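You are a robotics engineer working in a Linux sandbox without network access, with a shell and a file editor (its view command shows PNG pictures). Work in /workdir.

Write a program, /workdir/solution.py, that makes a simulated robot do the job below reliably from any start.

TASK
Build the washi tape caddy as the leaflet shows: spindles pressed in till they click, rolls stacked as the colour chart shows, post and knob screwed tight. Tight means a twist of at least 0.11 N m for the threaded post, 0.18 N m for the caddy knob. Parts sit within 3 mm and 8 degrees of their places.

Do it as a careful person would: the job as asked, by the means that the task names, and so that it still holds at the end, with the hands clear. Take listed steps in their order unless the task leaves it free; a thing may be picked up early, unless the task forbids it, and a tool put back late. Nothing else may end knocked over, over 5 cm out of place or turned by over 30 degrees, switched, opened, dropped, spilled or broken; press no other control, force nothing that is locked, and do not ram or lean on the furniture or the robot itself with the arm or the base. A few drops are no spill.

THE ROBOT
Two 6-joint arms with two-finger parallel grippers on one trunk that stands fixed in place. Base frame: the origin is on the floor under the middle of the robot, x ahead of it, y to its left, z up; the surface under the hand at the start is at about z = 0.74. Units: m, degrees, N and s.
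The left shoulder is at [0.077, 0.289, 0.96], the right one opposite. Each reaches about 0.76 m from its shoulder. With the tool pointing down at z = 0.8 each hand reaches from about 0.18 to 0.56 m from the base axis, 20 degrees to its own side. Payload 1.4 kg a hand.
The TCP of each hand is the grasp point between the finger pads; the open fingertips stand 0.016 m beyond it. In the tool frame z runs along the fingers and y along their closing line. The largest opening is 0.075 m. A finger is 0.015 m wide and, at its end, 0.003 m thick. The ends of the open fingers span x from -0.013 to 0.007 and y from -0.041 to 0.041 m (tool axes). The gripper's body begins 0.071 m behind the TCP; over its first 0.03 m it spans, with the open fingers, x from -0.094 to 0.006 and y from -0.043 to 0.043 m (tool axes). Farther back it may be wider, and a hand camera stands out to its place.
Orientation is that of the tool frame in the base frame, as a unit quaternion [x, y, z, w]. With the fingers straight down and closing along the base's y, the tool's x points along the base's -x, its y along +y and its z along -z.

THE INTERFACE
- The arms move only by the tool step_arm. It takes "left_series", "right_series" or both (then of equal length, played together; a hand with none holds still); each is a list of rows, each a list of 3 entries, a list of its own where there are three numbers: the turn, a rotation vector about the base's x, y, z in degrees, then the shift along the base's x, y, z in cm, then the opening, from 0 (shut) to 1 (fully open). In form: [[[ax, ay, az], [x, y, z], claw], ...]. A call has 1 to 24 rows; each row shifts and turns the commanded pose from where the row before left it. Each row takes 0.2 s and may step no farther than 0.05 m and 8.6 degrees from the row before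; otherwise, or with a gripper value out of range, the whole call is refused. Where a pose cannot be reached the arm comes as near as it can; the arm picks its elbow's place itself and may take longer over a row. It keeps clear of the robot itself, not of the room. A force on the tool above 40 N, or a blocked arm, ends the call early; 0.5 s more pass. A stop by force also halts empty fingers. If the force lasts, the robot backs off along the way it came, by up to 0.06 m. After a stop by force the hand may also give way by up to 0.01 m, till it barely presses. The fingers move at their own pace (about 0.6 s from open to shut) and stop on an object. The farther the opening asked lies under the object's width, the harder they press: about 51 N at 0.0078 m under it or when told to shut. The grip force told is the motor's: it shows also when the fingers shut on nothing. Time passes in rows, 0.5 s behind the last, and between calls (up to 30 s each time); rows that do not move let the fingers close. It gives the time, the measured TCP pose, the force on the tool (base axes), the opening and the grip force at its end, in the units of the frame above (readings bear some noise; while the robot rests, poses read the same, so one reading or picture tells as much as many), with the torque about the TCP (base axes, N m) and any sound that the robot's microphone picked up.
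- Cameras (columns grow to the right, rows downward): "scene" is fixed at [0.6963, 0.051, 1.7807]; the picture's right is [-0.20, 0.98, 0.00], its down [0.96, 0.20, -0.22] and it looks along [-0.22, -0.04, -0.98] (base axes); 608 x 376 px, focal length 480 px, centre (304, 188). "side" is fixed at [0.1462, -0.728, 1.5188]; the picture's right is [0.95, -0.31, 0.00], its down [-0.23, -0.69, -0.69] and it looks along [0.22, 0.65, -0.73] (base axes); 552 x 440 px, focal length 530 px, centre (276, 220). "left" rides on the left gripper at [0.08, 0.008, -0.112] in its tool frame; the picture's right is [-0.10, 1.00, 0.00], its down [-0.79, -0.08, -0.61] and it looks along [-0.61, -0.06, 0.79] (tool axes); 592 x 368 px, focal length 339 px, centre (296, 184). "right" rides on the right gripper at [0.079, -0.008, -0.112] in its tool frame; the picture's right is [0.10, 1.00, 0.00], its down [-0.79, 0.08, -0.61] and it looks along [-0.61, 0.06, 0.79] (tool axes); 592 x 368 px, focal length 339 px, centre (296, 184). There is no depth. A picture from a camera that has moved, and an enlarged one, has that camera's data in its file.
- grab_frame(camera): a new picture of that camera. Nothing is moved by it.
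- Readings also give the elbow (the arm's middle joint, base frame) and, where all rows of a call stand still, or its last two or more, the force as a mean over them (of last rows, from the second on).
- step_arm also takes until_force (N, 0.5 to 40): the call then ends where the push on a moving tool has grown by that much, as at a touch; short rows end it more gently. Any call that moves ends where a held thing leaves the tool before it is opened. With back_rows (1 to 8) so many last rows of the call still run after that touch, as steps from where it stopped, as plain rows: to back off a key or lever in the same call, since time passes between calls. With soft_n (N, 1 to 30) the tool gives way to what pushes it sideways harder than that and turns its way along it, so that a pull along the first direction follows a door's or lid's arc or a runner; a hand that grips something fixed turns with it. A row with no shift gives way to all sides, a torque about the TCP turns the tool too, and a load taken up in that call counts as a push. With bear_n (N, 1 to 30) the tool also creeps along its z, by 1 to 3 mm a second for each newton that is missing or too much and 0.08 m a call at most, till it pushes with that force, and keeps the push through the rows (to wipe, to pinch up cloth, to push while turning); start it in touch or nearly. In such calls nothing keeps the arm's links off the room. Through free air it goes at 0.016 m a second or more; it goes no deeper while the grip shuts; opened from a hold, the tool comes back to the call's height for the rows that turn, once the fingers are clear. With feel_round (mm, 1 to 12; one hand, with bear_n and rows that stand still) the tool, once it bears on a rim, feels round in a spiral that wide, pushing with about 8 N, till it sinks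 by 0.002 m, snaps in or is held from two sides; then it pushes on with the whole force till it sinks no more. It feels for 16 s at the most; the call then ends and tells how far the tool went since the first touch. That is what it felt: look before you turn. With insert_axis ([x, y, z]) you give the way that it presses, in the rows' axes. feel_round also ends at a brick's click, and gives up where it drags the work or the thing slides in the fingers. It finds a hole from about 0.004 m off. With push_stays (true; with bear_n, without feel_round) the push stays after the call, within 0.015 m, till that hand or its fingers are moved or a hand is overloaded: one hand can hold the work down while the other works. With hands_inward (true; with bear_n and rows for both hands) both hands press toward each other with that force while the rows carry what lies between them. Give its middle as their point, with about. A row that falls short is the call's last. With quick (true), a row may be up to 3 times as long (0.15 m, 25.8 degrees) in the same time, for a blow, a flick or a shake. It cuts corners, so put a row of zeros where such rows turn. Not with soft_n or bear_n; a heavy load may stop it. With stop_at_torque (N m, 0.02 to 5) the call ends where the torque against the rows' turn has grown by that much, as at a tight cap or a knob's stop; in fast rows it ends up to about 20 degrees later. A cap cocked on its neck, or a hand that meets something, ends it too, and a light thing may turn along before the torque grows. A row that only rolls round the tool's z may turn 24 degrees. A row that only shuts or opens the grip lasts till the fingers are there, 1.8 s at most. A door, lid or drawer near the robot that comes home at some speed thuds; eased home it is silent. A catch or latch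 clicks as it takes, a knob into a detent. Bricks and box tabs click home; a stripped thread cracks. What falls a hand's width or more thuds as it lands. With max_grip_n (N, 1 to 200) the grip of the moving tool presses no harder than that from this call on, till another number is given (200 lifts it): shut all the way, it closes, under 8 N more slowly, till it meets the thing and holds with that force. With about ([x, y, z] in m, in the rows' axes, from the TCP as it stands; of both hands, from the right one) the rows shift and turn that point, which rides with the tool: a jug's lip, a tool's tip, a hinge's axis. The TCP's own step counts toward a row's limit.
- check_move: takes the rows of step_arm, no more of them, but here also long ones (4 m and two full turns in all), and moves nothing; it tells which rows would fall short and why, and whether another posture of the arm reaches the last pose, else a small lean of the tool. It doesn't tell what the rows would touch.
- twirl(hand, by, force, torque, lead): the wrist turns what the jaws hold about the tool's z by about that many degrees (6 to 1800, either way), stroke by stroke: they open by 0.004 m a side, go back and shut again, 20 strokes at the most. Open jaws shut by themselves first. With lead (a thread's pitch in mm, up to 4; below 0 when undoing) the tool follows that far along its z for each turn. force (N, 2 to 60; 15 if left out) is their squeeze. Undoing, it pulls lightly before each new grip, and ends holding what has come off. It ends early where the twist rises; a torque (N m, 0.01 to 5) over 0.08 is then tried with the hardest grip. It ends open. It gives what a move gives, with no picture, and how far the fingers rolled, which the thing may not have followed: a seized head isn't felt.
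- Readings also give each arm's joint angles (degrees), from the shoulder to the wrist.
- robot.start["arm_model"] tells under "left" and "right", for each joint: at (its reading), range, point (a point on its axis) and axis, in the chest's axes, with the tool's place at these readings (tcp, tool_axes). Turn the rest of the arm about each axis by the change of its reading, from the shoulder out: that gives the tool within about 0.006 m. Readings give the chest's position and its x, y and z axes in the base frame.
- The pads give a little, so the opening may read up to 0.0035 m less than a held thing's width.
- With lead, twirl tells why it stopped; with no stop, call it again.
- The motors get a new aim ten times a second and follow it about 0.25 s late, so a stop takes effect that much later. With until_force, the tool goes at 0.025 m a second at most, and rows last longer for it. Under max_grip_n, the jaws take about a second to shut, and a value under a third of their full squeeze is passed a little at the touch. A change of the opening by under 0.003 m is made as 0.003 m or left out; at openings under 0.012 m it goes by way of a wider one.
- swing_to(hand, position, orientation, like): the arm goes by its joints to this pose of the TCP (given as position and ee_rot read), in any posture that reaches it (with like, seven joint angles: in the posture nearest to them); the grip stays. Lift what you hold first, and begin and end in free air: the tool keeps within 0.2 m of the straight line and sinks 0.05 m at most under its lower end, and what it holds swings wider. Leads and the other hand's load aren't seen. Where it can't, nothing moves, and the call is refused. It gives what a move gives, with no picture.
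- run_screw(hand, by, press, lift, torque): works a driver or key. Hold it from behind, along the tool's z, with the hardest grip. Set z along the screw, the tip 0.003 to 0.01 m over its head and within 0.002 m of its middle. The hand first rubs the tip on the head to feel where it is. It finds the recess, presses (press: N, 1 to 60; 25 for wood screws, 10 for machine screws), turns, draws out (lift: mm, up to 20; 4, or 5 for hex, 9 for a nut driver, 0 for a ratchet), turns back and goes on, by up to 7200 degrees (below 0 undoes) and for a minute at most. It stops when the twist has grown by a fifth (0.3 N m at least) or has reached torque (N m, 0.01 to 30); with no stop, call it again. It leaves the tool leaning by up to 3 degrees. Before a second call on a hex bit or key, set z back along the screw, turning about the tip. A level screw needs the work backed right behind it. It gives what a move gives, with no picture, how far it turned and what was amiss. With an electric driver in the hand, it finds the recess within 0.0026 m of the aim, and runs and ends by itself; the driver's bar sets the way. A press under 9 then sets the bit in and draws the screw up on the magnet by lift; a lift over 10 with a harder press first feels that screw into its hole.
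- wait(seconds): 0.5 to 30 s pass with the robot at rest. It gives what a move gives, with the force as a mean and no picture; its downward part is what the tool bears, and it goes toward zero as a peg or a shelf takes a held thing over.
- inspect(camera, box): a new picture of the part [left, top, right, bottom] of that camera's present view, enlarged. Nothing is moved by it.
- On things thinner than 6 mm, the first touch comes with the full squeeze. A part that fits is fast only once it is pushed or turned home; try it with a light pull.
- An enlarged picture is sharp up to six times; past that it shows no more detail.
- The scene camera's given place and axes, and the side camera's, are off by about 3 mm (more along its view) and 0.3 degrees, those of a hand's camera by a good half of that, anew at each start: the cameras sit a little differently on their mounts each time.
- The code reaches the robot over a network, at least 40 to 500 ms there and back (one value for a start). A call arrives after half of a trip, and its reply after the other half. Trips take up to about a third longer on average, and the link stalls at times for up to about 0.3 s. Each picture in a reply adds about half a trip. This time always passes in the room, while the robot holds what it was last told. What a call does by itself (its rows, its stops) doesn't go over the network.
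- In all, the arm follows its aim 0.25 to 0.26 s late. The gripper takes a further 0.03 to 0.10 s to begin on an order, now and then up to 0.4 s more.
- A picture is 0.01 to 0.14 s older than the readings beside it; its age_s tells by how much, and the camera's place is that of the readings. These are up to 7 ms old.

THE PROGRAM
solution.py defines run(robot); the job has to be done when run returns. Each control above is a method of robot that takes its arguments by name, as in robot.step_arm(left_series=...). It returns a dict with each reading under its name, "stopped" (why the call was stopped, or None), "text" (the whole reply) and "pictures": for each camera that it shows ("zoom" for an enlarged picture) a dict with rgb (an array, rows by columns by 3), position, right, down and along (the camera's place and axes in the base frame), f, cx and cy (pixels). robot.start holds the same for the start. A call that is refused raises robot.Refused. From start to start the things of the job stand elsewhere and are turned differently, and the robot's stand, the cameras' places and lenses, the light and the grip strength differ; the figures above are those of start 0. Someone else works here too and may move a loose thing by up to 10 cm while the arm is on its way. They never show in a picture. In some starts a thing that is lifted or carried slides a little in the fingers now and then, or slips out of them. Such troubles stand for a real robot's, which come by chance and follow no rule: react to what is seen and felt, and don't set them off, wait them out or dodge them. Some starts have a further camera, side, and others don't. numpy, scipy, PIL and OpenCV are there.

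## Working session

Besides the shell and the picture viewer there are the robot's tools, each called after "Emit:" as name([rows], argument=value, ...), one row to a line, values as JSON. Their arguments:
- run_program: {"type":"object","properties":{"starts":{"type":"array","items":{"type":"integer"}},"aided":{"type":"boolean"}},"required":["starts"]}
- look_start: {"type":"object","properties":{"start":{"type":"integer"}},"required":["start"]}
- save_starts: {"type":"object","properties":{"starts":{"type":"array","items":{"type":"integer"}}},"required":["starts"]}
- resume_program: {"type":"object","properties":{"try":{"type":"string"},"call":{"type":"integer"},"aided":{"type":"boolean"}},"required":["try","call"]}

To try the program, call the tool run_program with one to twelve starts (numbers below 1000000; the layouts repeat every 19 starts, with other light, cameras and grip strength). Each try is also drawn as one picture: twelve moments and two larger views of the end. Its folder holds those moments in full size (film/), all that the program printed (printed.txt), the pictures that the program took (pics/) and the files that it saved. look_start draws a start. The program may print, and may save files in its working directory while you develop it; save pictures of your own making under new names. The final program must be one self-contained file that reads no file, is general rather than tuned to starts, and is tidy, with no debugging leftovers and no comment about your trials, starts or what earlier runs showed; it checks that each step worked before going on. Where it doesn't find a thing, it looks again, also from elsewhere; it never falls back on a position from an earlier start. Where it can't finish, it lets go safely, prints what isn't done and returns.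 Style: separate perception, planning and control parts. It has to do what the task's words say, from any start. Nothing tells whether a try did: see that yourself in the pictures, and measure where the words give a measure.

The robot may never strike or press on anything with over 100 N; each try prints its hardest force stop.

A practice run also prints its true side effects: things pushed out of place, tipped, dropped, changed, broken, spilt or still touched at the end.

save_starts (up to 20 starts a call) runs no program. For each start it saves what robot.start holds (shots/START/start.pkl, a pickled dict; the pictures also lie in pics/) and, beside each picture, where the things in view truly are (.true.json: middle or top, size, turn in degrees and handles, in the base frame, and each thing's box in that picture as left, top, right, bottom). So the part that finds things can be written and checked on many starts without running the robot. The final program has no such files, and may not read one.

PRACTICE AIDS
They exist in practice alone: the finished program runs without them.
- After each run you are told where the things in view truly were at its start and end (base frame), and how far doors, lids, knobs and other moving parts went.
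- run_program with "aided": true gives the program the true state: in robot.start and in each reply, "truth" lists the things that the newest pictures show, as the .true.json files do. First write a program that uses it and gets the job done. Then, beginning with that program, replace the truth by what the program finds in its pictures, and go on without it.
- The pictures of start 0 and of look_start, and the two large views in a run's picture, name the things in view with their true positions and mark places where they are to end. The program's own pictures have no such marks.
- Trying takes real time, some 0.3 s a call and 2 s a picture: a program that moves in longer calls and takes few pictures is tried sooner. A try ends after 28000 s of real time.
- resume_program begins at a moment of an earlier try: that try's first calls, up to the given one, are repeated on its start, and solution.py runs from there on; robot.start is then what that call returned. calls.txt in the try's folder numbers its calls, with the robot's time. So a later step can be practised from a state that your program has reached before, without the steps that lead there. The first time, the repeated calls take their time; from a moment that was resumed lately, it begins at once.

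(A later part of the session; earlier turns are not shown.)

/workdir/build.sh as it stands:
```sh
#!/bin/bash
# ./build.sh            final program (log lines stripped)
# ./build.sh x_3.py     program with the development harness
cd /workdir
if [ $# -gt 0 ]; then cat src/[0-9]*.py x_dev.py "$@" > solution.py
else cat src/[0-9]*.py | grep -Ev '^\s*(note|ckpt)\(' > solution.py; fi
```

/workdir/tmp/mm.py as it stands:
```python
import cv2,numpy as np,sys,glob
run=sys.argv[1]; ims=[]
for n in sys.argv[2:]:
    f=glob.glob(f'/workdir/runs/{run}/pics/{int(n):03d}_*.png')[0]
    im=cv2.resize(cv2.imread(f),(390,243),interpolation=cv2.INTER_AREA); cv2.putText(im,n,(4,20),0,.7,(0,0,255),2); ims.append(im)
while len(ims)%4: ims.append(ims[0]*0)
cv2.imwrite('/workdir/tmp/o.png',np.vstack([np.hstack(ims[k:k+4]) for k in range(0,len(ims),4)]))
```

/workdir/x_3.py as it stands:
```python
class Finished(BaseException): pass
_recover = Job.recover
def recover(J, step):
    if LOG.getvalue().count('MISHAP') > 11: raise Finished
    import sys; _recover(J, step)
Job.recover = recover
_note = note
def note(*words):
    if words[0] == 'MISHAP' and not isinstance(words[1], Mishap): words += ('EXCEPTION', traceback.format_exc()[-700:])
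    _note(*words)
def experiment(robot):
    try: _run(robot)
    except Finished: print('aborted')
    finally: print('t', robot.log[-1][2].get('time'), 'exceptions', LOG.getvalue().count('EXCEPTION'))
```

```bash
cd /workdir; ls runs/041_start105/pics | grep png | sed -n 14,50p | tr '\n' ' '; python tmp/mm.py 041_start105 593 595 600 602 603 605 606 $(ls runs/041_start105/pics | grep png | sed -n '21,25p' | cut -d_ -f1) $(ls runs/041_start105/pics | grep png | tail -4 | cut -d_ -f1); grep "turned\|seated" runs/041_start105/notes.txt | cut -c1-170 | awk 'NR%4<2'
```

```text
593_zoom.png 595_left.png 600_zoom.png 602_zoom.png 603_left.png 605_zoom.png 606_left.png 609_zoom.png 610_left.png 612_zoom.png 613_left.png 617_zoom.png 622_zoom.png 627_zoom.png 632_zoom.png 638_zoom.png 643_zoom.png 648_zoom.png 653_zoom.png 659_zoom.png 664_zoom.png 669_zoom.png 674_zoom.png 679_zoom.png 685_zoom.png 690_zoom.png 695_zoom.png 700_zoom.png 705_zoom.png 711_zoom.png 716_zoom.png 721_zoom.png 726_zoom.png 732_zoom.png 733_left.png [564] turned 95.4 of 80 False [ 0.84  0.9   0.31 -2.6   1.26 -3.27] 0.0304 [-8.3, 1.4, 11.2] [-0.17, -0.02, 0.03]
[571]   seated sup=0.70/102 d=[ 0.12 -0.03  0.   -0.12 -0.02  1.85] sd=[0.24 0.22 0.25 0.12 0.23 0.1 ] [-0.11  0.01  5.85]
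[574] turned 103.4 of 108 False [-0.02  0.88 -0.02 -4.12 -1.65 -3.15] 0.0304 [-5.6, -1.1, 10.6] [-0.02, -0.11, 0.09]
[581]   seated sup=0.69/103 d=[ 0.08 -0.05  0.   -0.14 -0.    1.27] sd=[0.24 0.22 0.25 0.12 0.23 0.1 ] [-0.13  0.02  5.27]
[584] turned 103.9 of 108 False [-0.07  1.03 -0.27 -4.02 -0.52 -2.49] 0.0304 [0.6, -1.0, 10.0] [0.0, -0.05, 0.04]
[591]   seated sup=0.68/104 d=[ 0.08 -0.    0.   -0.13  0.01  0.6 ] sd=[0.24 0.22 0.25 0.12 0.23 0.1 ] [-0.13  0.03  4.6 ]
[594] turned 103.6 of 108 False [ 0.22  1.02 -0.13 -4.23  0.39 -3.23] 0.0304 [-7.4, 2.9, 11.1] [0.02, -0.13, 0.12]
[601]   seated sup=0.73/107 d=[ 0.1  -0.04  0.   -0.04 -0.04  0.07] sd=[0.24 0.22 0.25 0.12 0.23 0.09] [-0.03 -0.01  4.07]
[604] turned 103.5 of 108 False [ 0.47  1.39  0.06 -3.83  1.08 -2.3 ] 0.0304 [-5.9, 0.6, 12.8] [-0.09, -0.07, 0.12]
[611]   seated sup=0.71/103 d=[ 0.1  -0.01  0.   -0.14 -0.02 -0.49] sd=[0.24 0.22 0.25 0.12 0.23 0.1 ] [-0.14  0.01  3.51]
[614] turned 103.6 of 108 False [ 0.3   1.11 -0.43 -4.13  0.42 -3.28] 0.0304 [-7.5, 0.9, 10.7] [-0.12, -0.21, 0.11]
[621]   seated sup=0.71/101 d=[ 0.13  0.02  0.   -0.16 -0.   -1.01] sd=[0.24 0.22 0.25 0.12 0.23 0.1 ] [-0.17  0.04  2.99]
[624] turned 103.5 of 108 False [ 0.14  1.64  0.01 -4.46  0.15 -1.18] 0.0304 [-5.3, 0.3, 10.9] [-0.13, 0.05, 0.1]
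[631]   seated sup=0.71/101 d=[ 0.12 -0.01  0.   -0.1  -0.02 -1.53] sd=[0.24 0.22 0.25 0.12 0.23 0.1 ] [-0.1   0.02  2.47]
[634] turned 99.64 of 104 False [ 0.03  1.6  -0.23 -4.2  -0.34 -1.34] 0.0304 [-6.6, 1.8, 12.1] [-0.07, -0.11, 0.16]
[641]   seated sup=0.71/103 d=[ 0.11 -0.04 -0.   -0.02 -0.06 -2.07] sd=[0.24 0.22 0.25 0.12 0.23 0.1 ] [-0.01 -0.03  1.93]
[644] turned 99.86 of 104 False [-0.08  1.72 -0.63 -4.84 -1.13 -2.05] 0.0304 [-6.5, 1.8, 11.9] [-0.05, -0.1, 0.1]
[651]   seated sup=0.71/98 d=[ 0.12  0.04  0.   -0.01 -0.04 -2.7 ] sd=[0.24 0.22 0.25 0.12 0.23 0.09] [-0.02 -0.01  1.3 ]
[654] turned 99.51 of 104 False [-0.08  1.92 -0.16 -4.81 -1.24 -2.22] 0.0307 [-6.5, 2.6, 11.8] [-0.04, -0.1, 0.08]
[661]   seated sup=0.70/100 d=[ 0.12  0.    0.   -0.1  -0.01 -3.25] sd=[0.24 0.22 0.25 0.12 0.23 0.09] [-0.1   0.03  0.75]
[664] turned 100.3 of 104 False [-0.01  1.92 -0.51 -4.99 -1.19 -2.99] 0.0307 [-6.7, 3.7, 12.8] [0.01, -0.14, 0.17]
[671]   seated sup=0.78/45 d=[ 0.04 -0.02  0.   -0.03  0.   -3.53] sd=[0.24 0.22 0.25 0.12 0.23 0.1 ] [-0.03  0.02  0.47]
[674] turned 1.414 of 52 True [-0.2  -0.13  1.79 -0.43 -2.03 -1.27] 0.0304 [-2.2, 3.4, 2.2] [0.02, -0.09, -0.02]
```

View /workdir/tmp/o.png

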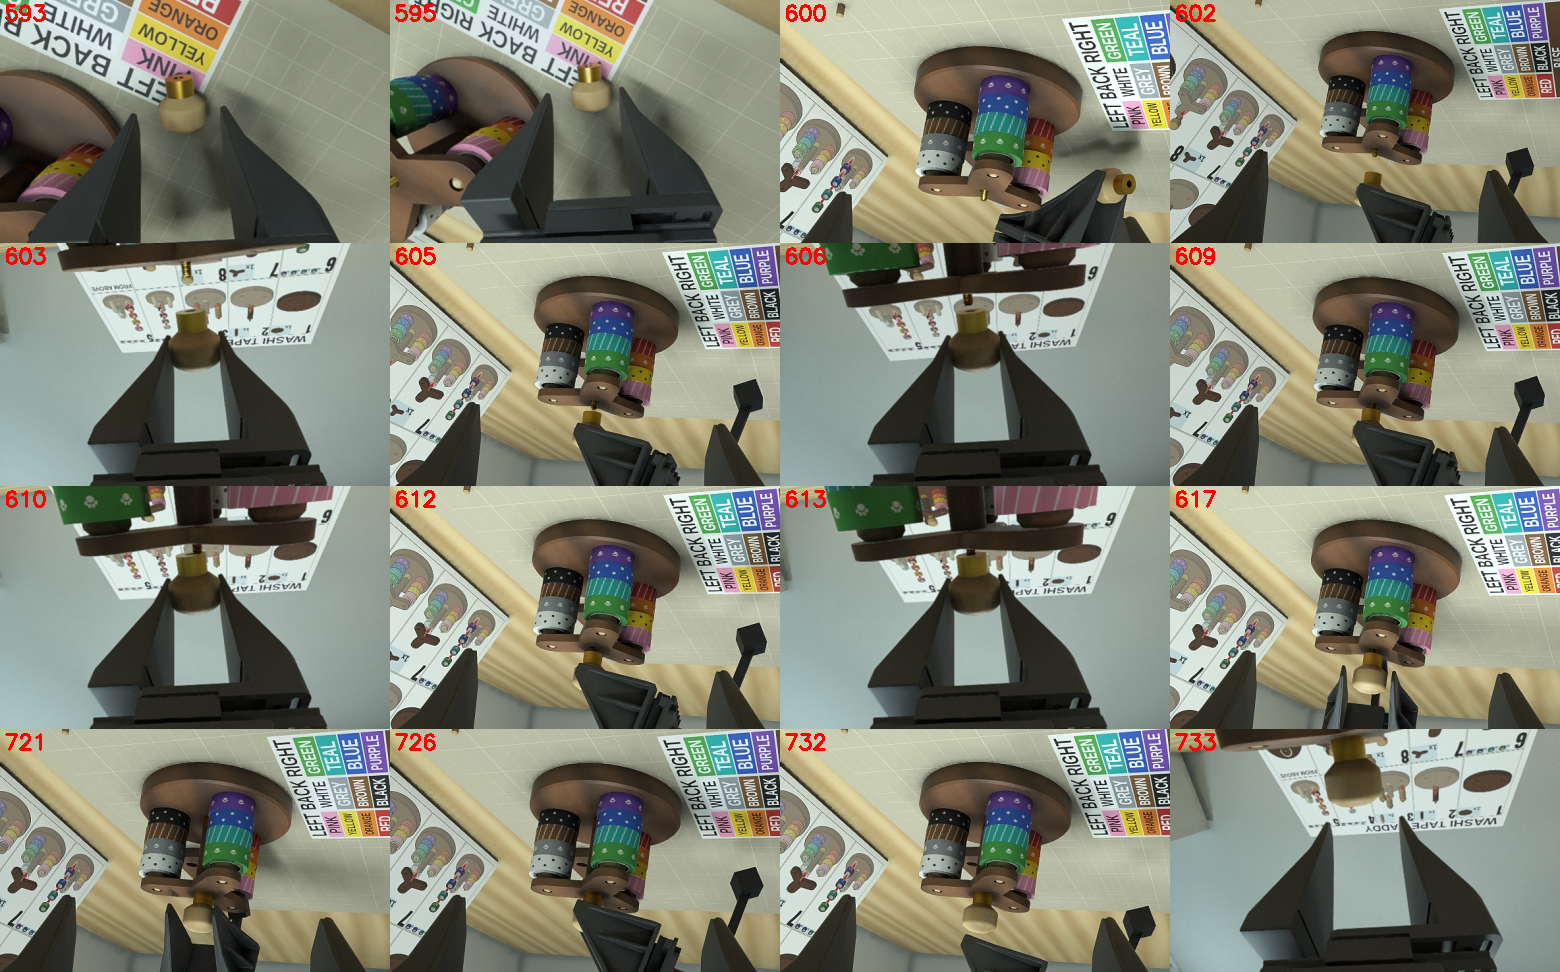

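```bash
cd /workdir; ./build.sh; python tmp/lint.py; python -m py_compile solution.py && wc -l solution.py; grep -n "note(\|ckpt(\|truth\|open(\"\|open('\|pickle" solution.py | head; grep -n -i "start [0-9]\|trial\|tried\|earlier run" solution.py; diff <(cat tmp/final_033.py) solution.py | wc -l; cp solution.py tmp/final_042.py; cp -r src tmp/src_042
```

```text
unused top ['run']
unused local skin 286 {'spacing'}
unused local edges 505 {'eye'}
undefined __init__ 1236 {'WORKSPACE'}
undefined lead 2079 {'TURN_PACE', 'PACE'}
undefined follow 2116 {'PACE'}
undefined move 2129 {'PACE'}
unused local press_home 2581 {'release'}
unused local screw_home 2601 {'release'}
lines 2823 long 0 max 120
2823 solution.py
1313:        top, tried, found = self.top(shape), [], []
1317:            if len(tried) == 3 + lacking + 2 * (shape is SPINDLE) * lacking:
1319:            if all(length(part.middle - other.middle) > 15 * MM or part.axis @ other.axis < 0.7 for other in tried):
1322:                    tried.append(part)
1951:    """Something went otherwise than planned; the step may be tried anew."""
2522:        what the cameras show, and tried again. After some misses the tries go round the likeliest place.
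31
```

Emit:
run_program(starts=[110,111,112,114,115,116,117,118,119,120,121,122], aided=false)

```text
start 110: the program ran to its end; ended at 2346 s after 912 calls; force stops 0; side effects: none; picture: runs/042_start110/film.png
truly, at the start (base frame, m): black washi roll middle [0.272, 0.456, 0.752], turned -107.0 degrees; brown washi roll middle [0.387, -0.122, 0.756], turned 46.0 degrees; grey washi roll middle [0.487, -0.271, 0.756], turned 5.0 degrees; white washi roll middle [0.384, -0.274, 0.756], turned 18.0 degrees; red washi roll middle [0.202, 0.172, 0.747], turned -19.0 degrees; orange washi roll middle [0.434, 0.277, 0.756], turned -164.0 degrees; yellow washi roll middle [0.45, 0.452, 0.753], turned 130.0 degrees; pink washi roll middle [0.207, -0.185, 0.747], turned 6.0 degrees; purple washi roll middle [0.205, -0.01, 0.747], turned 40.0 degrees; blue washi roll middle [0.271, -0.072, 0.756], turned 172.0 degrees; teal washi roll middle [0.192, 0.095, 0.747], turned 76.0 degrees; green washi roll middle [0.32, 0.296, 0.756], turned 87.0 degrees; three-armed plate middle [0.489, -0.17, 0.761], turned -90.0 degrees; threaded post middle [0.51, -0.055, 0.79], turned 90.0 degrees; spindle middle [0.51, 0.35, 0.793], turned 90.0 degrees; spindle middle [0.26, 0.271, 0.76], turned 42.0 degrees
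truly, at the end (base frame, m): black washi roll middle [0.488, 0.085, 0.774], turned -177.0 degrees; brown washi roll middle [0.488, 0.085, 0.789], turned 127.0 degrees; grey washi roll middle [0.485, 0.085, 0.804], turned -47.0 degrees; white washi roll middle [0.486, 0.084, 0.819], turned 28.0 degrees; red washi roll middle [0.42, 0.121, 0.774], turned 20.0 degrees; orange washi roll middle [0.418, 0.124, 0.789], turned -93.0 degrees; yellow washi roll middle [0.419, 0.123, 0.804], turned 110.0 degrees; pink washi roll middle [0.419, 0.122, 0.819], turned 45.0 degrees; purple washi roll middle [0.419, 0.045, 0.774], turned -131.0 degrees; blue washi roll middle [0.419, 0.045, 0.789], turned 176.0 degrees; teal washi roll middle [0.419, 0.045, 0.804], turned 36.0 degrees; green washi roll middle [0.42, 0.045, 0.819], turned -143.0 degrees; three-armed plate middle [0.453, 0.084, 0.837], turned -90.0 degrees; threaded post middle [0.442, 0.084, 0.808], turned 131.0 degrees; spindle middle [0.487, 0.084, 0.799], turned 71.0 degrees; spindle middle [0.419, 0.045, 0.799], turned 141.0 degrees
knob: the fingers did not close on the knob
knob: the knob is not found
knob: the knob is not found
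knob: the knob is not found
knob: the knob is not found
knob: the knob is not found
knob: the left arm was stopped: out of reach
knob: the knob is not found
knob: the knob is not found
Stopped: the knob has failed 9 times.
Not done: knob.

start 111: the program ran to its end; ended at 1135 s after 641 calls; force stops 0; side effects: none; picture: runs/042_start111/film.png
truly, at the start (base frame, m): black washi roll middle [0.479, 0.286, 0.756], turned 143.0 degrees; brown washi roll middle [0.36, -0.333, 0.756], turned -88.0 degrees; grey washi roll middle [0.437, -0.307, 0.756], turned 130.0 degrees; white washi roll middle [0.44, -0.421, 0.756], turned 166.0 degrees; red washi roll middle [0.418, 0.104, 0.756], turned -85.0 degrees; orange washi roll middle [0.303, 0.296, 0.753], turned 45.0 degrees; yellow washi roll middle [0.38, 0.226, 0.756], turned 113.0 degrees; pink washi roll middle [0.247, -0.183, 0.747], turned 102.0 degrees; purple washi roll middle [0.319, -0.419, 0.756], turned -100.0 degrees; blue washi roll middle [0.262, -0.342, 0.747], turned -129.0 degrees; teal washi roll middle [0.25, 0.205, 0.747], turned 20.0 degrees; green washi roll middle [0.251, 0.049, 0.747], turned 86.0 degrees; three-armed plate middle [0.539, -0.32, 0.761], turned -90.0 degrees; threaded post middle [0.56, -0.205, 0.79], turned 90.0 degrees; spindle middle [0.565, 0.262, 0.76], turned 164.0 degrees; spindle middle [0.518, 0.13, 0.76], turned 74.0 degrees
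truly, at the end (base frame, m): black washi roll middle [0.533, -0.072, 0.774], turned 77.0 degrees; brown washi roll middle [0.534, -0.071, 0.789], turned 4.0 degrees; grey washi roll middle [0.534, -0.072, 0.804], turned -139.0 degrees; white washi roll middle [0.534, -0.072, 0.819], turned -74.0 degrees; red washi roll middle [0.465, -0.033, 0.774], turned -87.0 degrees; orange washi roll middle [0.467, -0.034, 0.789], turned 21.0 degrees; yellow washi roll middle [0.467, -0.034, 0.804], turned 144.0 degrees; pink washi roll middle [0.467, -0.034, 0.819], turned -60.0 degrees; purple washi roll middle [0.466, -0.111, 0.774], turned 130.0 degrees; blue washi roll middle [0.466, -0.112, 0.789], turned -129.0 degrees; teal washi roll middle [0.468, -0.112, 0.804], turned 43.0 degrees; green washi roll middle [0.468, -0.112, 0.819], turned -53.0 degrees; three-armed plate middle [0.5, -0.073, 0.837], turned -90.0 degrees; threaded post middle [0.488, -0.073, 0.808], turned 111.0 degrees; spindle middle [0.466, -0.035, 0.799], turned 59.0 degrees; spindle middle [0.466, -0.112, 0.799], turned 115.0 degrees
The caddy is built.

start 112: the program ran to its end; ended at 1423 s after 642 calls; force stops 0; side effects: none; picture: runs/042_start112/film.png
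truly, at the start (base frame, m): black washi roll middle [0.371, 0.251, 0.756], turned -95.0 degrees; brown washi roll middle [0.338, -0.356, 0.753], turned -62.0 degrees; grey washi roll middle [0.31, -0.121, 0.747], turned -150.0 degrees; white washi roll middle [0.489, -0.345, 0.756], turned -64.0 degrees; red washi roll middle [0.406, 0.117, 0.756], turned 65.0 degrees; orange washi roll middle [0.531, 0.113, 0.756], turned -75.0 degrees; yellow washi roll middle [0.503, 0.327, 0.756], turned 9.0 degrees; pink washi roll middle [0.395, -0.155, 0.756], turned 59.0 degrees; purple washi roll middle [0.404, -0.279, 0.756], turned 31.0 degrees; blue washi roll middle [0.313, -0.23, 0.747], turned -124.0 degrees; teal washi roll middle [0.292, 0.151, 0.747], turned 41.0 degrees; green washi roll middle [0.48, 0.207, 0.756], turned -60.0 degrees; three-armed plate middle [0.589, -0.27, 0.761], turned -90.0 degrees; threaded post middle [0.61, -0.155, 0.79], turned 90.0 degrees; spindle middle [0.617, 0.289, 0.761], turned -102.0 degrees; spindle middle [0.561, 0.21, 0.761], turned -3.0 degrees
truly, at the end (base frame, m): brown washi roll middle [0.585, -0.014, 0.789], turned -95.0 degrees; grey washi roll middle [0.585, -0.011, 0.804], turned 121.0 degrees; white washi roll middle [0.584, -0.012, 0.819], turned -93.0 degrees; orange washi roll middle [0.517, 0.024, 0.789], turned -83.0 degrees; yellow washi roll middle [0.517, 0.024, 0.804], turned 39.0 degrees; pink washi roll middle [0.517, 0.024, 0.819], turned 72.0 degrees; purple washi roll middle [0.517, -0.052, 0.774], turned 33.0 degrees; blue washi roll middle [0.518, -0.053, 0.789], turned 89.0 degrees; teal washi roll middle [0.519, -0.052, 0.804], turned 13.0 degrees; green washi roll middle [0.519,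 -0.052, 0.819], turned -27.0 degrees; three-armed plate middle [0.55, -0.014, 0.837], turned -88.0 degrees; threaded post middle [0.539, -0.014, 0.808], turned 113.0 degrees; spindle middle [0.517, -0.054, 0.799], turned -148.0 degrees; spindle middle [0.584, -0.012, 0.799], turned -155.0 degrees; spindle middle [0.515, 0.024, 0.799], turned -107.0 degrees; caddy knob middle [0.539, -0.014, 0.859], turned 120.0 degrees
brown roll: the brown roll has slipped out
The caddy is built.

start 114: the program ran to its end; ended at 1209 s after 659 calls; force stops 0; side effects: none; picture: runs/042_start114/film.png
truly, at the start (base frame, m): black washi roll middle [0.438, 0.281, 0.756], turned 133.0 degrees; brown washi roll middle [0.303, -0.131, 0.747], turned -73.0 degrees; grey washi roll middle [0.496, -0.311, 0.756], turned -29.0 degrees; white washi roll middle [0.477, -0.446, 0.752], turned 140.0 degrees; red washi roll middle [0.293, 0.229, 0.747], turned -82.0 degrees; orange washi roll middle [0.419, 0.069, 0.756], turned -58.0 degrees; yellow washi roll middle [0.564, 0.243, 0.756], turned -114.0 degrees; pink washi roll middle [0.549, -0.189, 0.756], turned 125.0 degrees; purple washi roll middle [0.395, -0.348, 0.756], turned -98.0 degrees; blue washi roll middle [0.391, -0.416, 0.756], turned 116.0 degrees; teal washi roll middle [0.304, -0.038, 0.747], turned -8.0 degrees; green washi roll middle [0.295, 0.15, 0.747], turned 109.0 degrees; three-armed plate middle [0.589, -0.32, 0.761], turned -90.0 degrees; threaded post middle [0.61, -0.205, 0.79], turned 90.0 degrees; spindle middle [0.506, 0.318, 0.751], turned 95.0 degrees; spindle middle [0.492, 0.038, 0.761], turned -104.0 degrees
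truly, at the end (base frame, m): black washi roll middle [0.591, -0.064, 0.774], turned -165.0 degrees; brown washi roll middle [0.593, -0.062, 0.789], turned -169.0 degrees; grey washi roll middle [0.593, -0.062, 0.804], turned 32.0 degrees; white washi roll middle [0.593, -0.063, 0.819], turned -108.0 degrees; red washi roll middle [0.522, -0.03, 0.774], turned 142.0 degrees; orange washi roll middle [0.523, -0.028, 0.789], turned -134.0 degrees; yellow washi roll middle [0.524, -0.029, 0.804], turned -134.0 degrees; pink washi roll middle [0.524, -0.029, 0.819], turned 150.0 degrees; purple washi roll middle [0.528, -0.106, 0.774], turned -93.0 degrees; blue washi roll middle [0.528, -0.105, 0.789], turned 129.0 degrees; teal washi roll middle [0.528, -0.105, 0.804], turned -55.0 degrees; green washi roll middle [0.528, -0.106, 0.819], turned 73.0 degrees; three-armed plate middle [0.558, -0.065, 0.837], turned -87.0 degrees; threaded post middle [0.547, -0.066, 0.808], turned 113.0 degrees; spindle middle [0.527, -0.106, 0.799], turned 50.0 degrees; spindle middle [0.522, -0.029, 0.799], turned -162.0 degrees
plate: the plate has slipped out
The caddy is built.

start 115: the program ran to its end; ended at 1919 s after 652 calls; force stops 0; side effects: none; picture: runs/042_start115/film.png
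truly, at the start (base frame, m): black washi roll middle [0.415, 0.384, 0.756], turned -114.0 degrees; brown washi roll middle [0.247, -0.1, 0.747], turned 161.0 degrees; grey washi roll middle [0.429, -0.189, 0.756], turned -3.0 degrees; white washi roll middle [0.396, -0.31, 0.756], turned -56.0 degrees; red washi roll middle [0.459, 0.148, 0.756], turned -107.0 degrees; orange washi roll middle [0.38, 0.257, 0.756], turned -53.0 degrees; yellow washi roll middle [0.326, 0.321, 0.756], turned 99.0 degrees; pink washi roll middle [0.253, -0.201, 0.747], turned -5.0 degrees; purple washi roll middle [0.373, -0.104, 0.756], turned -96.0 degrees; blue washi roll middle [0.242, -0.29, 0.747], turned 40.0 degrees; teal washi roll middle [0.493, 0.264, 0.756], turned 128.0 degrees; green washi roll middle [0.313, 0.16, 0.756], turned -137.0 degrees; three-armed plate middle [0.539, -0.22, 0.761], turned -90.0 degrees; threaded post middle [0.56, -0.105, 0.79], turned 90.0 degrees; spindle middle [0.495, 0.316, 0.76], turned -87.0 degrees; spindle middle [0.315, 0.248, 0.76], turned -60.0 degrees
truly, at the end (base frame, m): black washi roll middle [0.535, 0.04, 0.774], turned -139.0 degrees; brown washi roll middle [0.533, 0.041, 0.789], turned -94.0 degrees; grey washi roll middle [0.371, -0.008, 0.756], turned -33.0 degrees; white washi roll middle [0.396, -0.31, 0.756], turned -56.0 degrees; red washi roll middle [0.459, 0.148, 0.756], turned -107.0 degrees; orange washi roll middle [0.38, 0.257, 0.756], turned -53.0 degrees; yellow washi roll middle [0.326, 0.321, 0.756], turned 99.0 degrees; pink washi roll middle [0.253, -0.201, 0.747], turned -5.0 degrees; purple washi roll middle [0.373, -0.104, 0.756], turned -96.0 degrees; blue washi roll middle [0.242, -0.29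, 0.747], turned 40.0 degrees; teal washi roll middle [0.493, 0.264, 0.756], turned 128.0 degrees; green washi roll middle [0.313, 0.16, 0.756], turned -137.0 degrees; three-armed plate middle [0.539, -0.22, 0.761], turned -90.0 degrees; threaded post middle [0.49, 0.035, 0.808], turned 126.0 degrees; spindle middle [0.535, 0.04, 0.799], turned 42.0 degrees; spindle middle [0.471, -0.006, 0.799], turned -166.0 degrees
grey roll: the base is not where it was
grey roll: no hand can get at the grey roll
grey roll: no hand can get at the grey roll
grey roll: the grey roll is not found
grey roll: no hand can get at the grey roll
grey roll: the grey roll is not found
grey roll: no hand can get at the grey roll
grey roll: no hand can get at the grey roll
grey roll: no hand can get at the grey roll
Stopped: the grey roll has failed 9 times.
Not done: grey roll, white roll, red roll, orange roll, yellow roll, pink roll, purple roll, blue roll, teal roll, green roll, plate, knob.

start 116: the program ran to its end; ended at 1484 s after 810 calls; force stops 0; side effects: none; picture: runs/042_start116/film.png
truly, at the start (base frame, m): black washi roll middle [0.625, 0.343, 0.747], turned 148.0 degrees; brown washi roll middle [0.519, -0.207, 0.756], turned 114.0 degrees; grey washi roll middle [0.533, -0.289, 0.756], turned -27.0 degrees; white washi roll middle [0.572, -0.382, 0.756], turned 54.0 degrees; red washi roll middle [0.388, 0.286, 0.747], turned -56.0 degrees; orange washi roll middle [0.44, 0.173, 0.753], turned 159.0 degrees; yellow washi roll middle [0.477, 0.301, 0.753], turned 76.0 degrees; pink washi roll middle [0.441, -0.185, 0.754], turned -129.0 degrees; purple washi roll middle [0.396, -0.301, 0.747], turned 157.0 degrees; blue washi roll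 middle [0.407, -0.394, 0.747], turned -111.0 degrees; teal washi roll middle [0.394, -0.039, 0.747], turned -156.0 degrees; green washi roll middle [0.659, 0.058, 0.756], turned 98.0 degrees; three-armed plate middle [0.689, -0.32, 0.761], turned -90.0 degrees; threaded post middle [0.71, -0.205, 0.79], turned 90.0 degrees; spindle middle [0.481, 0.229, 0.76], turned 120.0 degrees; spindle middle [0.498, 0.15, 0.76], turned -38.0 degrees
truly, at the end (base frame, m): black washi roll middle [0.687, -0.065, 0.774], turned 87.0 degrees; brown washi roll middle [0.686, -0.064, 0.789], turned 134.0 degrees; grey washi roll middle [0.685, -0.064, 0.804], turned 4.0 degrees; white washi roll middle [0.685, -0.065, 0.819], turned 23.0 degrees; red washi roll middle [0.62, -0.027, 0.774], turned -147.0 degrees; orange washi roll middle [0.621, -0.025, 0.789], turned 149.0 degrees; yellow washi roll middle [0.621, -0.026, 0.804], turned -36.0 degrees; pink washi roll middle [0.621, -0.026, 0.819], turned -61.0 degrees; purple washi roll middle [0.62, -0.103, 0.774], turned 146.0 degrees; blue washi roll middle [0.62, -0.103, 0.789], turned -89.0 degrees; teal washi roll middle [0.62, -0.103, 0.804], turned 162.0 degrees; green washi roll middle [0.62, -0.103, 0.819], turned 59.0 degrees; three-armed plate middle [0.652, -0.064, 0.837], turned -91.0 degrees; threaded post middle [0.641, -0.064, 0.808], turned 98.0 degrees; spindle middle [0.618, -0.103, 0.799], turned 142.0 degrees; spindle middle [0.686, -0.065, 0.799], turned -126.0 degrees
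post: the post is not seen to be home
plate: the plate has slipped out
The caddy is built.

start 117: the program ran to its end; ended at 1343 s after 620 calls; force stops 0; side effects: none; picture: runs/042_start117/film.png
truly, at the start (base frame, m): black washi roll middle [0.411, 0.182, 0.756], turned 148.0 degrees; brown washi roll middle [0.44, 0.074, 0.756], turned 99.0 degrees; grey washi roll middle [0.306, -0.442, 0.747], turned -55.0 degrees; white washi roll middle [0.5, -0.441, 0.753], turned -166.0 degrees; red washi roll middle [0.339, 0.068, 0.753], turned 77.0 degrees; orange washi roll middle [0.338, 0.139, 0.753], turned 171.0 degrees; yellow washi roll middle [0.538, 0.225, 0.756], turned 179.0 degrees; pink washi roll middle [0.29, -0.271, 0.747], turned 89.0 degrees; purple washi roll middle [0.29, -0.169, 0.747], turned 57.0 degrees; blue washi roll middle [0.289, -0.051, 0.747], turned 59.0 degrees; teal washi roll middle [0.553, 0.088, 0.756], turned -85.0 degrees; green washi roll middle [0.291, 0.226, 0.747], turned 87.0 degrees; three-armed plate middle [0.589, -0.32, 0.761], turned -90.0 degrees; threaded post middle [0.61, -0.205, 0.79], turned 90.0 degrees; spindle middle [0.444, 0.273, 0.76], turned -6.0 degrees; spindle middle [0.501, 0.128, 0.76], turned -115.0 degrees
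truly, at the end (base frame, m): black washi roll middle [0.589, -0.071, 0.774], turned 112.0 degrees; brown washi roll middle [0.589, -0.069, 0.789], turned 79.0 degrees; grey washi roll middle [0.588, -0.07, 0.804], turned 73.0 degrees; white washi roll middle [0.589, -0.07, 0.819], turned -47.0 degrees; red washi roll middle [0.522, -0.031, 0.774], turned -149.0 degrees; orange washi roll middle [0.523, -0.031, 0.789], turned -20.0 degrees; yellow washi roll middle [0.523, -0.03, 0.804], turned 147.0 degrees; pink washi roll middle [0.522, -0.03, 0.819], turned 7.0 degrees; purple washi roll middle [0.52, -0.109, 0.774], turned 5.0 degrees; blue washi roll middle [0.521, -0.108, 0.789], turned -63.0 degrees; teal washi roll middle [0.521, -0.108, 0.804], turned -115.0 degrees; green washi roll middle [0.52, -0.108, 0.819], turned 36.0 degrees; three-armed plate middle [0.554, -0.07, 0.837], turned -92.0 degrees; threaded post middle [0.542, -0.07, 0.808], turned 109.0 degrees; spindle middle [0.521, -0.03, 0.799], turned 160.0 degrees; spindle middle [0.519, -0.108, 0.799], turned 136.0 degrees
The caddy is built.

start 118: the program ran to its end; ended at 1697 s after 730 calls; force stops 0; side effects: none; picture: runs/042_start118/film.png
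truly, at the start (base frame, m): black washi roll middle [0.45, 0.403, 0.753], turned 90.0 degrees; brown washi roll middle [0.415, -0.105, 0.756], turned 137.0 degrees; grey washi roll middle [0.252, -0.282, 0.747], turned 82.0 degrees; white washi roll middle [0.473, -0.312, 0.756], turned -11.0 degrees; red washi roll middle [0.234, 0.324, 0.747], turned 111.0 degrees; orange washi roll middle [0.404, 0.261, 0.756], turned 108.0 degrees; yellow washi roll middle [0.312, 0.399, 0.754], turned -125.0 degrees; pink washi roll middle [0.339, -0.233, 0.756], turned 44.0 degrees; purple washi roll middle [0.338, -0.157, 0.756], turned -109.0 degrees; blue washi roll middle [0.255, -0.075, 0.747], turned 154.0 degrees; teal washi roll middle [0.238, 0.195, 0.747], turned -125.0 degrees; green washi roll middle [0.235, 0.115, 0.747], turned 168.0 degrees; three-armed plate middle [0.539, -0.22, 0.761], turned -90.0 degrees; threaded post middle [0.56, -0.105, 0.79], turned 90.0 degrees; spindle middle [0.515, 0.354, 0.76], turned 19.0 degrees; spindle middle [0.395, 0.178, 0.76], turned -84.0 degrees
truly, at the end (base frame, m): black washi roll middle [0.538, 0.033, 0.774], turned -11.0 degrees; brown washi roll middle [0.538, 0.033, 0.789], turned 150.0 degrees; grey washi roll middle [0.539, 0.034, 0.804], turned 19.0 degrees; white washi roll middle [0.536, 0.035, 0.819], turned 49.0 degrees; red washi roll middle [0.47, 0.075, 0.774], turned 120.0 degrees; orange washi roll middle [0.472, 0.073, 0.789], turned 153.0 degrees; pink washi roll middle [0.472, 0.073, 0.819], turned 2.0 degrees; purple washi roll middle [0.47, -0.003, 0.774], turned 89.0 degrees; blue washi roll middle [0.468, -0.003, 0.789], turned -34.0 degrees; teal washi roll middle [0.469, -0.004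, 0.804], turned 173.0 degrees; green washi roll middle [0.47, -0.004, 0.819], turned 125.0 degrees; three-armed plate middle [0.487, 0.045, 0.837], turned 29.0 degrees; threaded post middle [0.492, 0.035, 0.808], turned 119.0 degrees; spindle middle [0.468, -0.004, 0.799], turned 154.0 degrees; spindle middle [0.537, 0.034, 0.799], turned -39.0 degrees; spindle middle [0.47, 0.074, 0.799], turned 33.0 degrees
orange roll: the orange roll is not where it was
blue roll: the blue roll has slipped out
plate: the plate is not seen in the hand
The caddy is built.

start 119: the program ran to its end; ended at 1207 s after 636 calls; force stops 0; side effects: none; picture: runs/042_start119/film.png
truly, at the start (base frame, m): black washi roll middle [0.35, 0.481, 0.747], turned -33.0 degrees; brown washi roll middle [0.431, 0.207, 0.756], turned 177.0 degrees; grey washi roll middle [0.281, -0.278, 0.756], turned 110.0 degrees; white washi roll middle [0.371, -0.233, 0.756], turned 132.0 degrees; red washi roll middle [0.21, 0.222, 0.747], turned -177.0 degrees; orange washi roll middle [0.186, 0.335, 0.747], turned 177.0 degrees; yellow washi roll middle [0.432, 0.391, 0.756], turned 93.0 degrees; pink washi roll middle [0.339, -0.047, 0.756], turned 131.0 degrees; purple washi roll middle [0.193, 0.141, 0.747], turned -158.0 degrees; blue washi roll middle [0.19, -0.158, 0.747], turned 61.0 degrees; teal washi roll middle [0.351, 0.217, 0.756], turned 82.0 degrees; green washi roll middle [0.287, 0.3, 0.756], turned -80.0 degrees; three-armed plate middle [0.489, -0.17, 0.761], turned -90.0 degrees; threaded post middle [0.51, -0.055, 0.79], turned 90.0 degrees; spindle middle [0.502, 0.394, 0.76], turned 10.0 degrees; spindle middle [0.51, 0.285, 0.793], turned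 90.0 degrees
truly, at the end (base frame, m): black washi roll middle [0.483, 0.08, 0.774], turned -164.0 degrees; brown washi roll middle [0.483, 0.078, 0.789], turned 177.0 degrees; grey washi roll middle [0.483, 0.078, 0.804], turned 60.0 degrees; white washi roll middle [0.484, 0.078, 0.819], turned 71.0 degrees; red washi roll middle [0.416, 0.116, 0.774], turned -116.0 degrees; orange washi roll middle [0.415, 0.116, 0.789], turned -132.0 degrees; yellow washi roll middle [0.416, 0.116, 0.804], turned -110.0 degrees; pink washi roll middle [0.416, 0.116, 0.819], turned 162.0 degrees; purple washi roll middle [0.416, 0.042, 0.774], turned 33.0 degrees; blue washi roll middle [0.418, 0.039, 0.789], turned -109.0 degrees; teal washi roll middle [0.416, 0.039, 0.804], turned 153.0 degrees; green washi roll middle [0.416, 0.038, 0.819], turned 51.0 degrees; three-armed plate middle [0.45, 0.079, 0.837], turned -90.0 degrees; threaded post middle [0.438, 0.079, 0.808], turned 111.0 degrees; spindle middle [0.416, 0.04, 0.799], turned -116.0 degrees; spindle middle [0.483, 0.079, 0.799], turned 71.0 degrees
yellow roll: the yellow roll is not where it was
The caddy is built.

start 120: the program ran to its end; ended at 1243 s after 658 calls; force stops 0; side effects: none; picture: runs/042_start120/film.png
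truly, at the start (base frame, m): black washi roll middle [0.615, 0.277, 0.756], turned -50.0 degrees; brown washi roll middle [0.304, -0.251, 0.747], turned 29.0 degrees; grey washi roll middle [0.456, -0.218, 0.756], turned 7.0 degrees; white washi roll middle [0.498, -0.39, 0.756], turned -157.0 degrees; red washi roll middle [0.409, 0.064, 0.756], turned 9.0 degrees; orange washi roll middle [0.293, 0.05, 0.747], turned 66.0 degrees; yellow washi roll middle [0.535, 0.211, 0.756], turned 130.0 degrees; pink washi roll middle [0.356, -0.184, 0.756], turned 90.0 degrees; purple washi roll middle [0.442, -0.278, 0.756], turned 83.0 degrees; blue washi roll middle [0.388, -0.4, 0.756], turned 77.0 degrees; teal washi roll middle [0.312, 0.165, 0.747], turned 84.0 degrees; green washi roll middle [0.514, 0.042, 0.756], turned 154.0 degrees; three-armed plate middle [0.589, -0.32, 0.761], turned -90.0 degrees; threaded post middle [0.61, -0.205, 0.79], turned 90.0 degrees; spindle middle [0.502, 0.273, 0.76], turned -158.0 degrees; spindle middle [0.571, 0.111, 0.76], turned 2.0 degrees
truly, at the end (base frame, m): black washi roll middle [0.584, -0.064, 0.774], turned -13.0 degrees; brown washi roll middle [0.584, -0.064, 0.789], turned 95.0 degrees; grey washi roll middle [0.584, -0.064, 0.804], turned 16.0 degrees; white washi roll middle [0.584, -0.065, 0.819], turned -137.0 degrees; red washi roll middle [0.518, -0.025, 0.774], turned 67.0 degrees; orange washi roll middle [0.518, -0.025, 0.789], turned -115.0 degrees; yellow washi roll middle [0.518, -0.025, 0.804], turned 167.0 degrees; pink washi roll middle [0.518, -0.025, 0.819], turned 20.0 degrees; purple washi roll middle [0.516, -0.103, 0.774], turned 40.0 degrees; teal washi roll middle [0.516, -0.103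, 0.804], turned -6.0 degrees; green washi roll middle [0.516, -0.103, 0.819], turned 102.0 degrees; three-armed plate middle [0.55, -0.064, 0.837], turned -91.0 degrees; threaded post middle [0.538, -0.064, 0.808], turned 109.0 degrees; spindle middle [0.516, -0.025, 0.799], turned 126.0 degrees; spindle middle [0.515, -0.102, 0.799], turned 138.0 degrees; spindle middle [0.583, -0.065, 0.799], turned -130.0 degrees
knob: the knob is not where it was
The caddy is built.

start 121: the program ran to its end; ended at 1456 s after 642 calls; force stops 0; side effects: none; picture: runs/042_start121/film.png
truly, at the start (base frame, m): black washi roll middle [0.551, 0.43, 0.756], turned -37.0 degrees; brown washi roll middle [0.338, -0.266, 0.753], turned -9.0 degrees; grey washi roll middle [0.292, -0.203, 0.747], turned 107.0 degrees; white washi roll middle [0.468, -0.269, 0.756], turned 101.0 degrees; red washi roll middle [0.532, 0.324, 0.756], turned 170.0 degrees; orange washi roll middle [0.298, 0.034, 0.747], turned -67.0 degrees; yellow washi roll middle [0.391, 0.408, 0.756], turned 174.0 degrees; pink washi roll middle [0.46, -0.048, 0.756], turned 119.0 degrees; purple washi roll middle [0.46, -0.172, 0.756], turned -89.0 degrees; blue washi roll middle [0.38, -0.169, 0.756], turned -8.0 degrees; teal washi roll middle [0.297, 0.146, 0.747], turned -132.0 degrees; green washi roll middle [0.301, 0.374, 0.747], turned 19.0 degrees; three-armed plate middle [0.589, -0.17, 0.761], turned -90.0 degrees; threaded post middle [0.61, -0.055, 0.79], turned 90.0 degrees; spindle middle [0.617, 0.42, 0.76], turned -136.0 degrees; spindle middle [0.309, 0.279, 0.751], turned -33.0 degrees
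truly, at the end (base frame, m): black washi roll middle [0.598, 0.073, 0.774], turned -12.0 degrees; brown washi roll middle [0.597, 0.073, 0.789], turned 22.0 degrees; grey washi roll middle [0.596, 0.073, 0.804], turned 156.0 degrees; white washi roll middle [0.597, 0.073, 0.819], turned 71.0 degrees; red washi roll middle [0.531, 0.113, 0.774], turned 161.0 degrees; orange washi roll middle [0.531, 0.113, 0.789], turned -7.0 degrees; yellow washi roll middle [0.531, 0.112, 0.804], turned 166.0 degrees; pink washi roll middle [0.531, 0.113, 0.819], turned 91.0 degrees; purple washi roll middle [0.531, 0.036, 0.774], turned -90.0 degrees; blue washi roll middle [0.531, 0.036, 0.789], turned 73.0 degrees; teal washi roll middle [0.531, 0.036, 0.804], turned -122.0 degrees; green washi roll middle [0.529, 0.034, 0.819], turned -101.0 degrees; three-armed plate middle [0.563, 0.074, 0.837], turned -90.0 degrees; threaded post middle [0.552, 0.075, 0.808], turned 110.0 degrees; spindle middle [0.53, 0.114, 0.799], turned 102.0 degrees; spindle middle [0.597, 0.075, 0.799], turned 102.0 degrees
purple roll: the purple roll is not where it was
The caddy is built.

start 122: the program ran to its end; ended at 1339 s after 670 calls; force stops 0; side effects: none; picture: runs/042_start122/film.png
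truly, at the start (base frame, m): black washi roll middle [0.665, 0.294, 0.755], turned -124.0 degrees; brown washi roll middle [0.535, -0.198, 0.756], turned 149.0 degrees; grey washi roll middle [0.358, -0.277, 0.747], turned 175.0 degrees; white washi roll middle [0.484, -0.427, 0.756], turned -7.0 degrees; red washi roll middle [0.587, 0.064, 0.756], turned -165.0 degrees; orange washi roll middle [0.363, -0.036, 0.747], turned 7.0 degrees; yellow washi roll middle [0.488, 0.282, 0.756], turned -24.0 degrees; pink washi roll middle [0.362, -0.124, 0.747], turned 134.0 degrees; purple washi roll middle [0.467, -0.222, 0.756], turned -159.0 degrees; blue washi roll middle [0.386, -0.35, 0.753], turned -99.0 degrees; teal washi roll middle [0.507, 0.049, 0.756], turned 149.0 degrees; green washi roll middle [0.344, 0.042, 0.747], turned -49.0 degrees; three-armed plate middle [0.639, -0.32, 0.761], turned -90.0 degrees; threaded post middle [0.66, -0.205, 0.79], turned 90.0 degrees; spindle middle [0.547, 0.223, 0.76], turned -2.0 degrees; spindle middle [0.572, 0.16, 0.76], turned -133.0 degrees
truly, at the end (base frame, m): black washi roll middle [0.678, -0.068, 0.774], turned 110.0 degrees; brown washi roll middle [0.676, -0.069, 0.789], turned -168.0 degrees; grey washi roll middle [0.679, -0.068, 0.804], turned 125.0 degrees; white washi roll middle [0.677, -0.069, 0.819], turned -12.0 degrees; red washi roll middle [0.608, -0.033, 0.774], turned 178.0 degrees; orange washi roll middle [0.61, -0.033, 0.789], turned -60.0 degrees; yellow washi roll middle [0.61, -0.034, 0.804], turned -93.0 degrees; pink washi roll middle [0.61, -0.033, 0.819], turned 156.0 degrees; purple washi roll middle [0.613, -0.109, 0.774], turned -107.0 degrees; blue washi roll middle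 [0.613, -0.11, 0.789], turned -56.0 degrees; teal washi roll middle [0.613, -0.11, 0.804], turned 141.0 degrees; green washi roll middle [0.613, -0.111, 0.819], turned -116.0 degrees; three-armed plate middle [0.644, -0.07, 0.837], turned -88.0 degrees; threaded post middle [0.632, -0.07, 0.808], turned 102.0 degrees; spindle middle [0.608, -0.032, 0.799], turned 55.0 degrees; spindle middle [0.611, -0.11, 0.799], turned -164.0 degrees
The caddy is built.
```

```bash
cd /workdir; cat tmp/pc.py; cat tmp/pics.py; echo; ls runs/042_start115; ls runs/042_start115/pics | grep png | tr '\n' ' ' | cut -c1-6000; sed -n 1,5p runs/042_start115/calls.txt
```

```text
import sys,glob,os
run=sys.argv[1]; calls=[l.split() for l in open(f'/workdir/runs/{run}/calls.txt')]
cs=[c for c in calls if c[3] in('inspect','grab_frame')]
ps=sorted(int(os.path.basename(f).split('_')[0]) for f in glob.glob(f'/workdir/runs/{run}/pics/*.png') if not os.path.basename(f).startswith('000'))
print(len(cs),len(ps))
m=dict(zip([c[0] for c in cs],ps))
for c in calls[int(sys.argv[2])-1:int(sys.argv[3])]: print(' '.join(c)[:100],m.get(c[0],''))
import sys,os; sys.path.insert(0,'/workdir')
from replay import *
ims=[]; cols=2
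if os.path.exists('/workdir/tmp/o.png'): os.remove('/workdir/tmp/o.png')
for a in sys.argv[1:]:
    if not a.isdigit(): log=pickle.load(open('/workdir/runs/'+a.split('/')[-1]+'/record.pkl','rb')); tag=a.split('start')[-1]; continue
    k=int(a)
    while not log[k][2]['pictures']: k-=1
    r=unpack(log[k][2]); im=list(r['pictures'].values())[0]['rgb'].copy(); cv2.putText(im,f'{tag}: {k} {log[k][1]["camera"]}',(4,18),0,.6,(255,0,0),2); ims.append(cv2.resize(im,(592,368)))
while len(ims)%2: ims.append(ims[0]*0)
cv2.imwrite('/workdir/tmp/o.png',np.vstack([np.hstack(ims[k:k+2]) for k in range(0,len(ims),2)])[...,::-1])

calls.txt
film
film.png
pics
printed.txt
solution.py
000_left.png 000_right.png 000_scene.png 000_side.png 004_zoom.png 005_zoom.png 006_zoom.png 007_zoom.png 008_zoom.png 009_zoom.png 010_zoom.png 011_zoom.png 012_zoom.png 015_left.png 018_left.png 020_left.png 023_left.png 027_left.png 030_left.png 032_left.png 038_right.png 040_right.png 043_right.png 046_right.png 048_right.png 052_right.png 055_right.png 064_zoom.png 072_zoom.png 075_zoom.png 076_zoom.png 078_zoom.png 079_zoom.png 081_zoom.png 082_zoom.png 085_zoom.png 086_zoom.png 090_zoom.png 096_zoom.png 102_zoom.png 108_zoom.png 114_zoom.png 120_zoom.png 126_zoom.png 132_zoom.png 138_zoom.png 144_zoom.png 149_zoom.png 155_zoom.png 161_zoom.png 167_zoom.png 172_zoom.png 179_zoom.png 180_zoom.png 183_zoom.png 185_zoom.png 191_zoom.png 193_zoom.png 194_zoom.png 196_zoom.png 197_zoom.png 199_zoom.png 200_zoom.png 202_zoom.png 203_left.png 210_zoom.png 211_zoom.png 213_zoom.png 217_zoom.png 219_zoom.png 221_zoom.png 223_zoom.png 224_zoom.png 226_zoom.png 227_zoom.png 229_zoom.png 230_zoom.png 232_zoom.png 233_zoom.png 241_zoom.png 242_zoom.png 244_zoom.png 256_zoom.png 262_zoom.png 264_zoom.png 265_zoom.png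 267_zoom.png 268_zoom.png 270_zoom.png 271_zoom.png 278_zoom.png 279_zoom.png 282_zoom.png 288_zoom.png 291_zoom.png 292_left.png 294_zoom.png 295_left.png 299_zoom.png 300_left.png 302_zoom.png 306_zoom.png 309_zoom.png 310_left.png 312_zoom.png 313_left.png 317_zoom.png 318_left.png 320_zoom.png 324_zoom.png 336_zoom.png 337_zoom.png 338_zoom.png 339_zoom.png 340_zoom.png 341_zoom.png 342_zoom.png 343_zoom.png 344_zoom.png 345_zoom.png 351_zoom.png 352_zoom.png 356_left.png 360_right.png 364_left.png 368_left.png 370_zoom.png 371_zoom.png 372_zoom.png 373_zoom.png 374_zoom.png 375_zoom.png 376_zoom.png 377_zoom.png 378_zoom.png 379_zoom.png 385_zoom.png 386_zoom.png 390_left.png 394_right.png 396_right.png 402_left.png 405_left.png 408_right.png 411_zoom.png 412_zoom.png 413_zoom.png 414_zoom.png 415_zoom.png 416_zoom.png 417_zoom.png 418_zoom.png 419_zoom.png 420_zoom.png 425_zoom.png 426_zoom.png 430_left.png 434_left.png 437_left.png 442_right.png 448_left.png 450_left.png 453_right.png 456_right.png 459_left.png 462_right.png 464_right.png 468_left.png 470_zoom.png 471_zoom.png 472_zoom.png 473_zoom.png 474_zoom.png 475_zoom.png 476_zoom.png 477_zoom.png 478_zoom.png 479_zoom.png 484_zoom.png 485_zoom.png 489_left.png 493_left.png 496_left.png 501_right.png 507_left.png 509_left.png 512_right.png 514_right.png 517_zoom.png 518_zoom.png 519_zoom.png 520_zoom.png 521_zoom.png 522_zoom.png 523_zoom.png 524_zoom.png 525_zoom.png 526_zoom.png 531_zoom.png 532_zoom.png 537_left.png 541_left.png 545_right.png 548_left.png 550_left.png 552_left.png 556_right.png 558_right.png 561_right.png 563_right.png 566_right.png 569_left.png 572_zoom.png 573_zoom.png 574_zoom.png 575_zoom.png 576_zoom.png 577_zoom.png 578_zoom.png 579_zoom.png 580_zoom.png 581_zoom.png 586_zoom.png 587_zoom.png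 592_left.png 595_left.png 601_right.png 605_left.png 607_left.png 609_left.png 612_right.png 614_right.png 617_zoom.png 618_zoom.png 619_zoom.png 620_zoom.png 621_zoom.png 622_zoom.png 623_zoom.png 624_zoom.png 625_zoom.png 626_zoom.png 631_zoom.png 632_zoom.png 637_left.png 641_right.png 645_left.png 649_right.png 653_left.png 658_right.png 662_left.png 665_right.png 667_right.png 670_zoom.png 671_zoom.png 672_zoom.png 673_zoom.png 674_zoom.png 675_zoom.png 676_zoom.png 677_zoom.png 678_zoom.png 679_zoom.png 684_zoom.png 685_zoom.png 690_left.png 692_left.png 696_right.png 699_right.png 704_left.png 709_right.png 712_right.png 
1 4.4 s step_arm
2 8.2 s step_arm
3 8.2 s inspect
4 8.3 s inspect
5 8.4 s inspect
```

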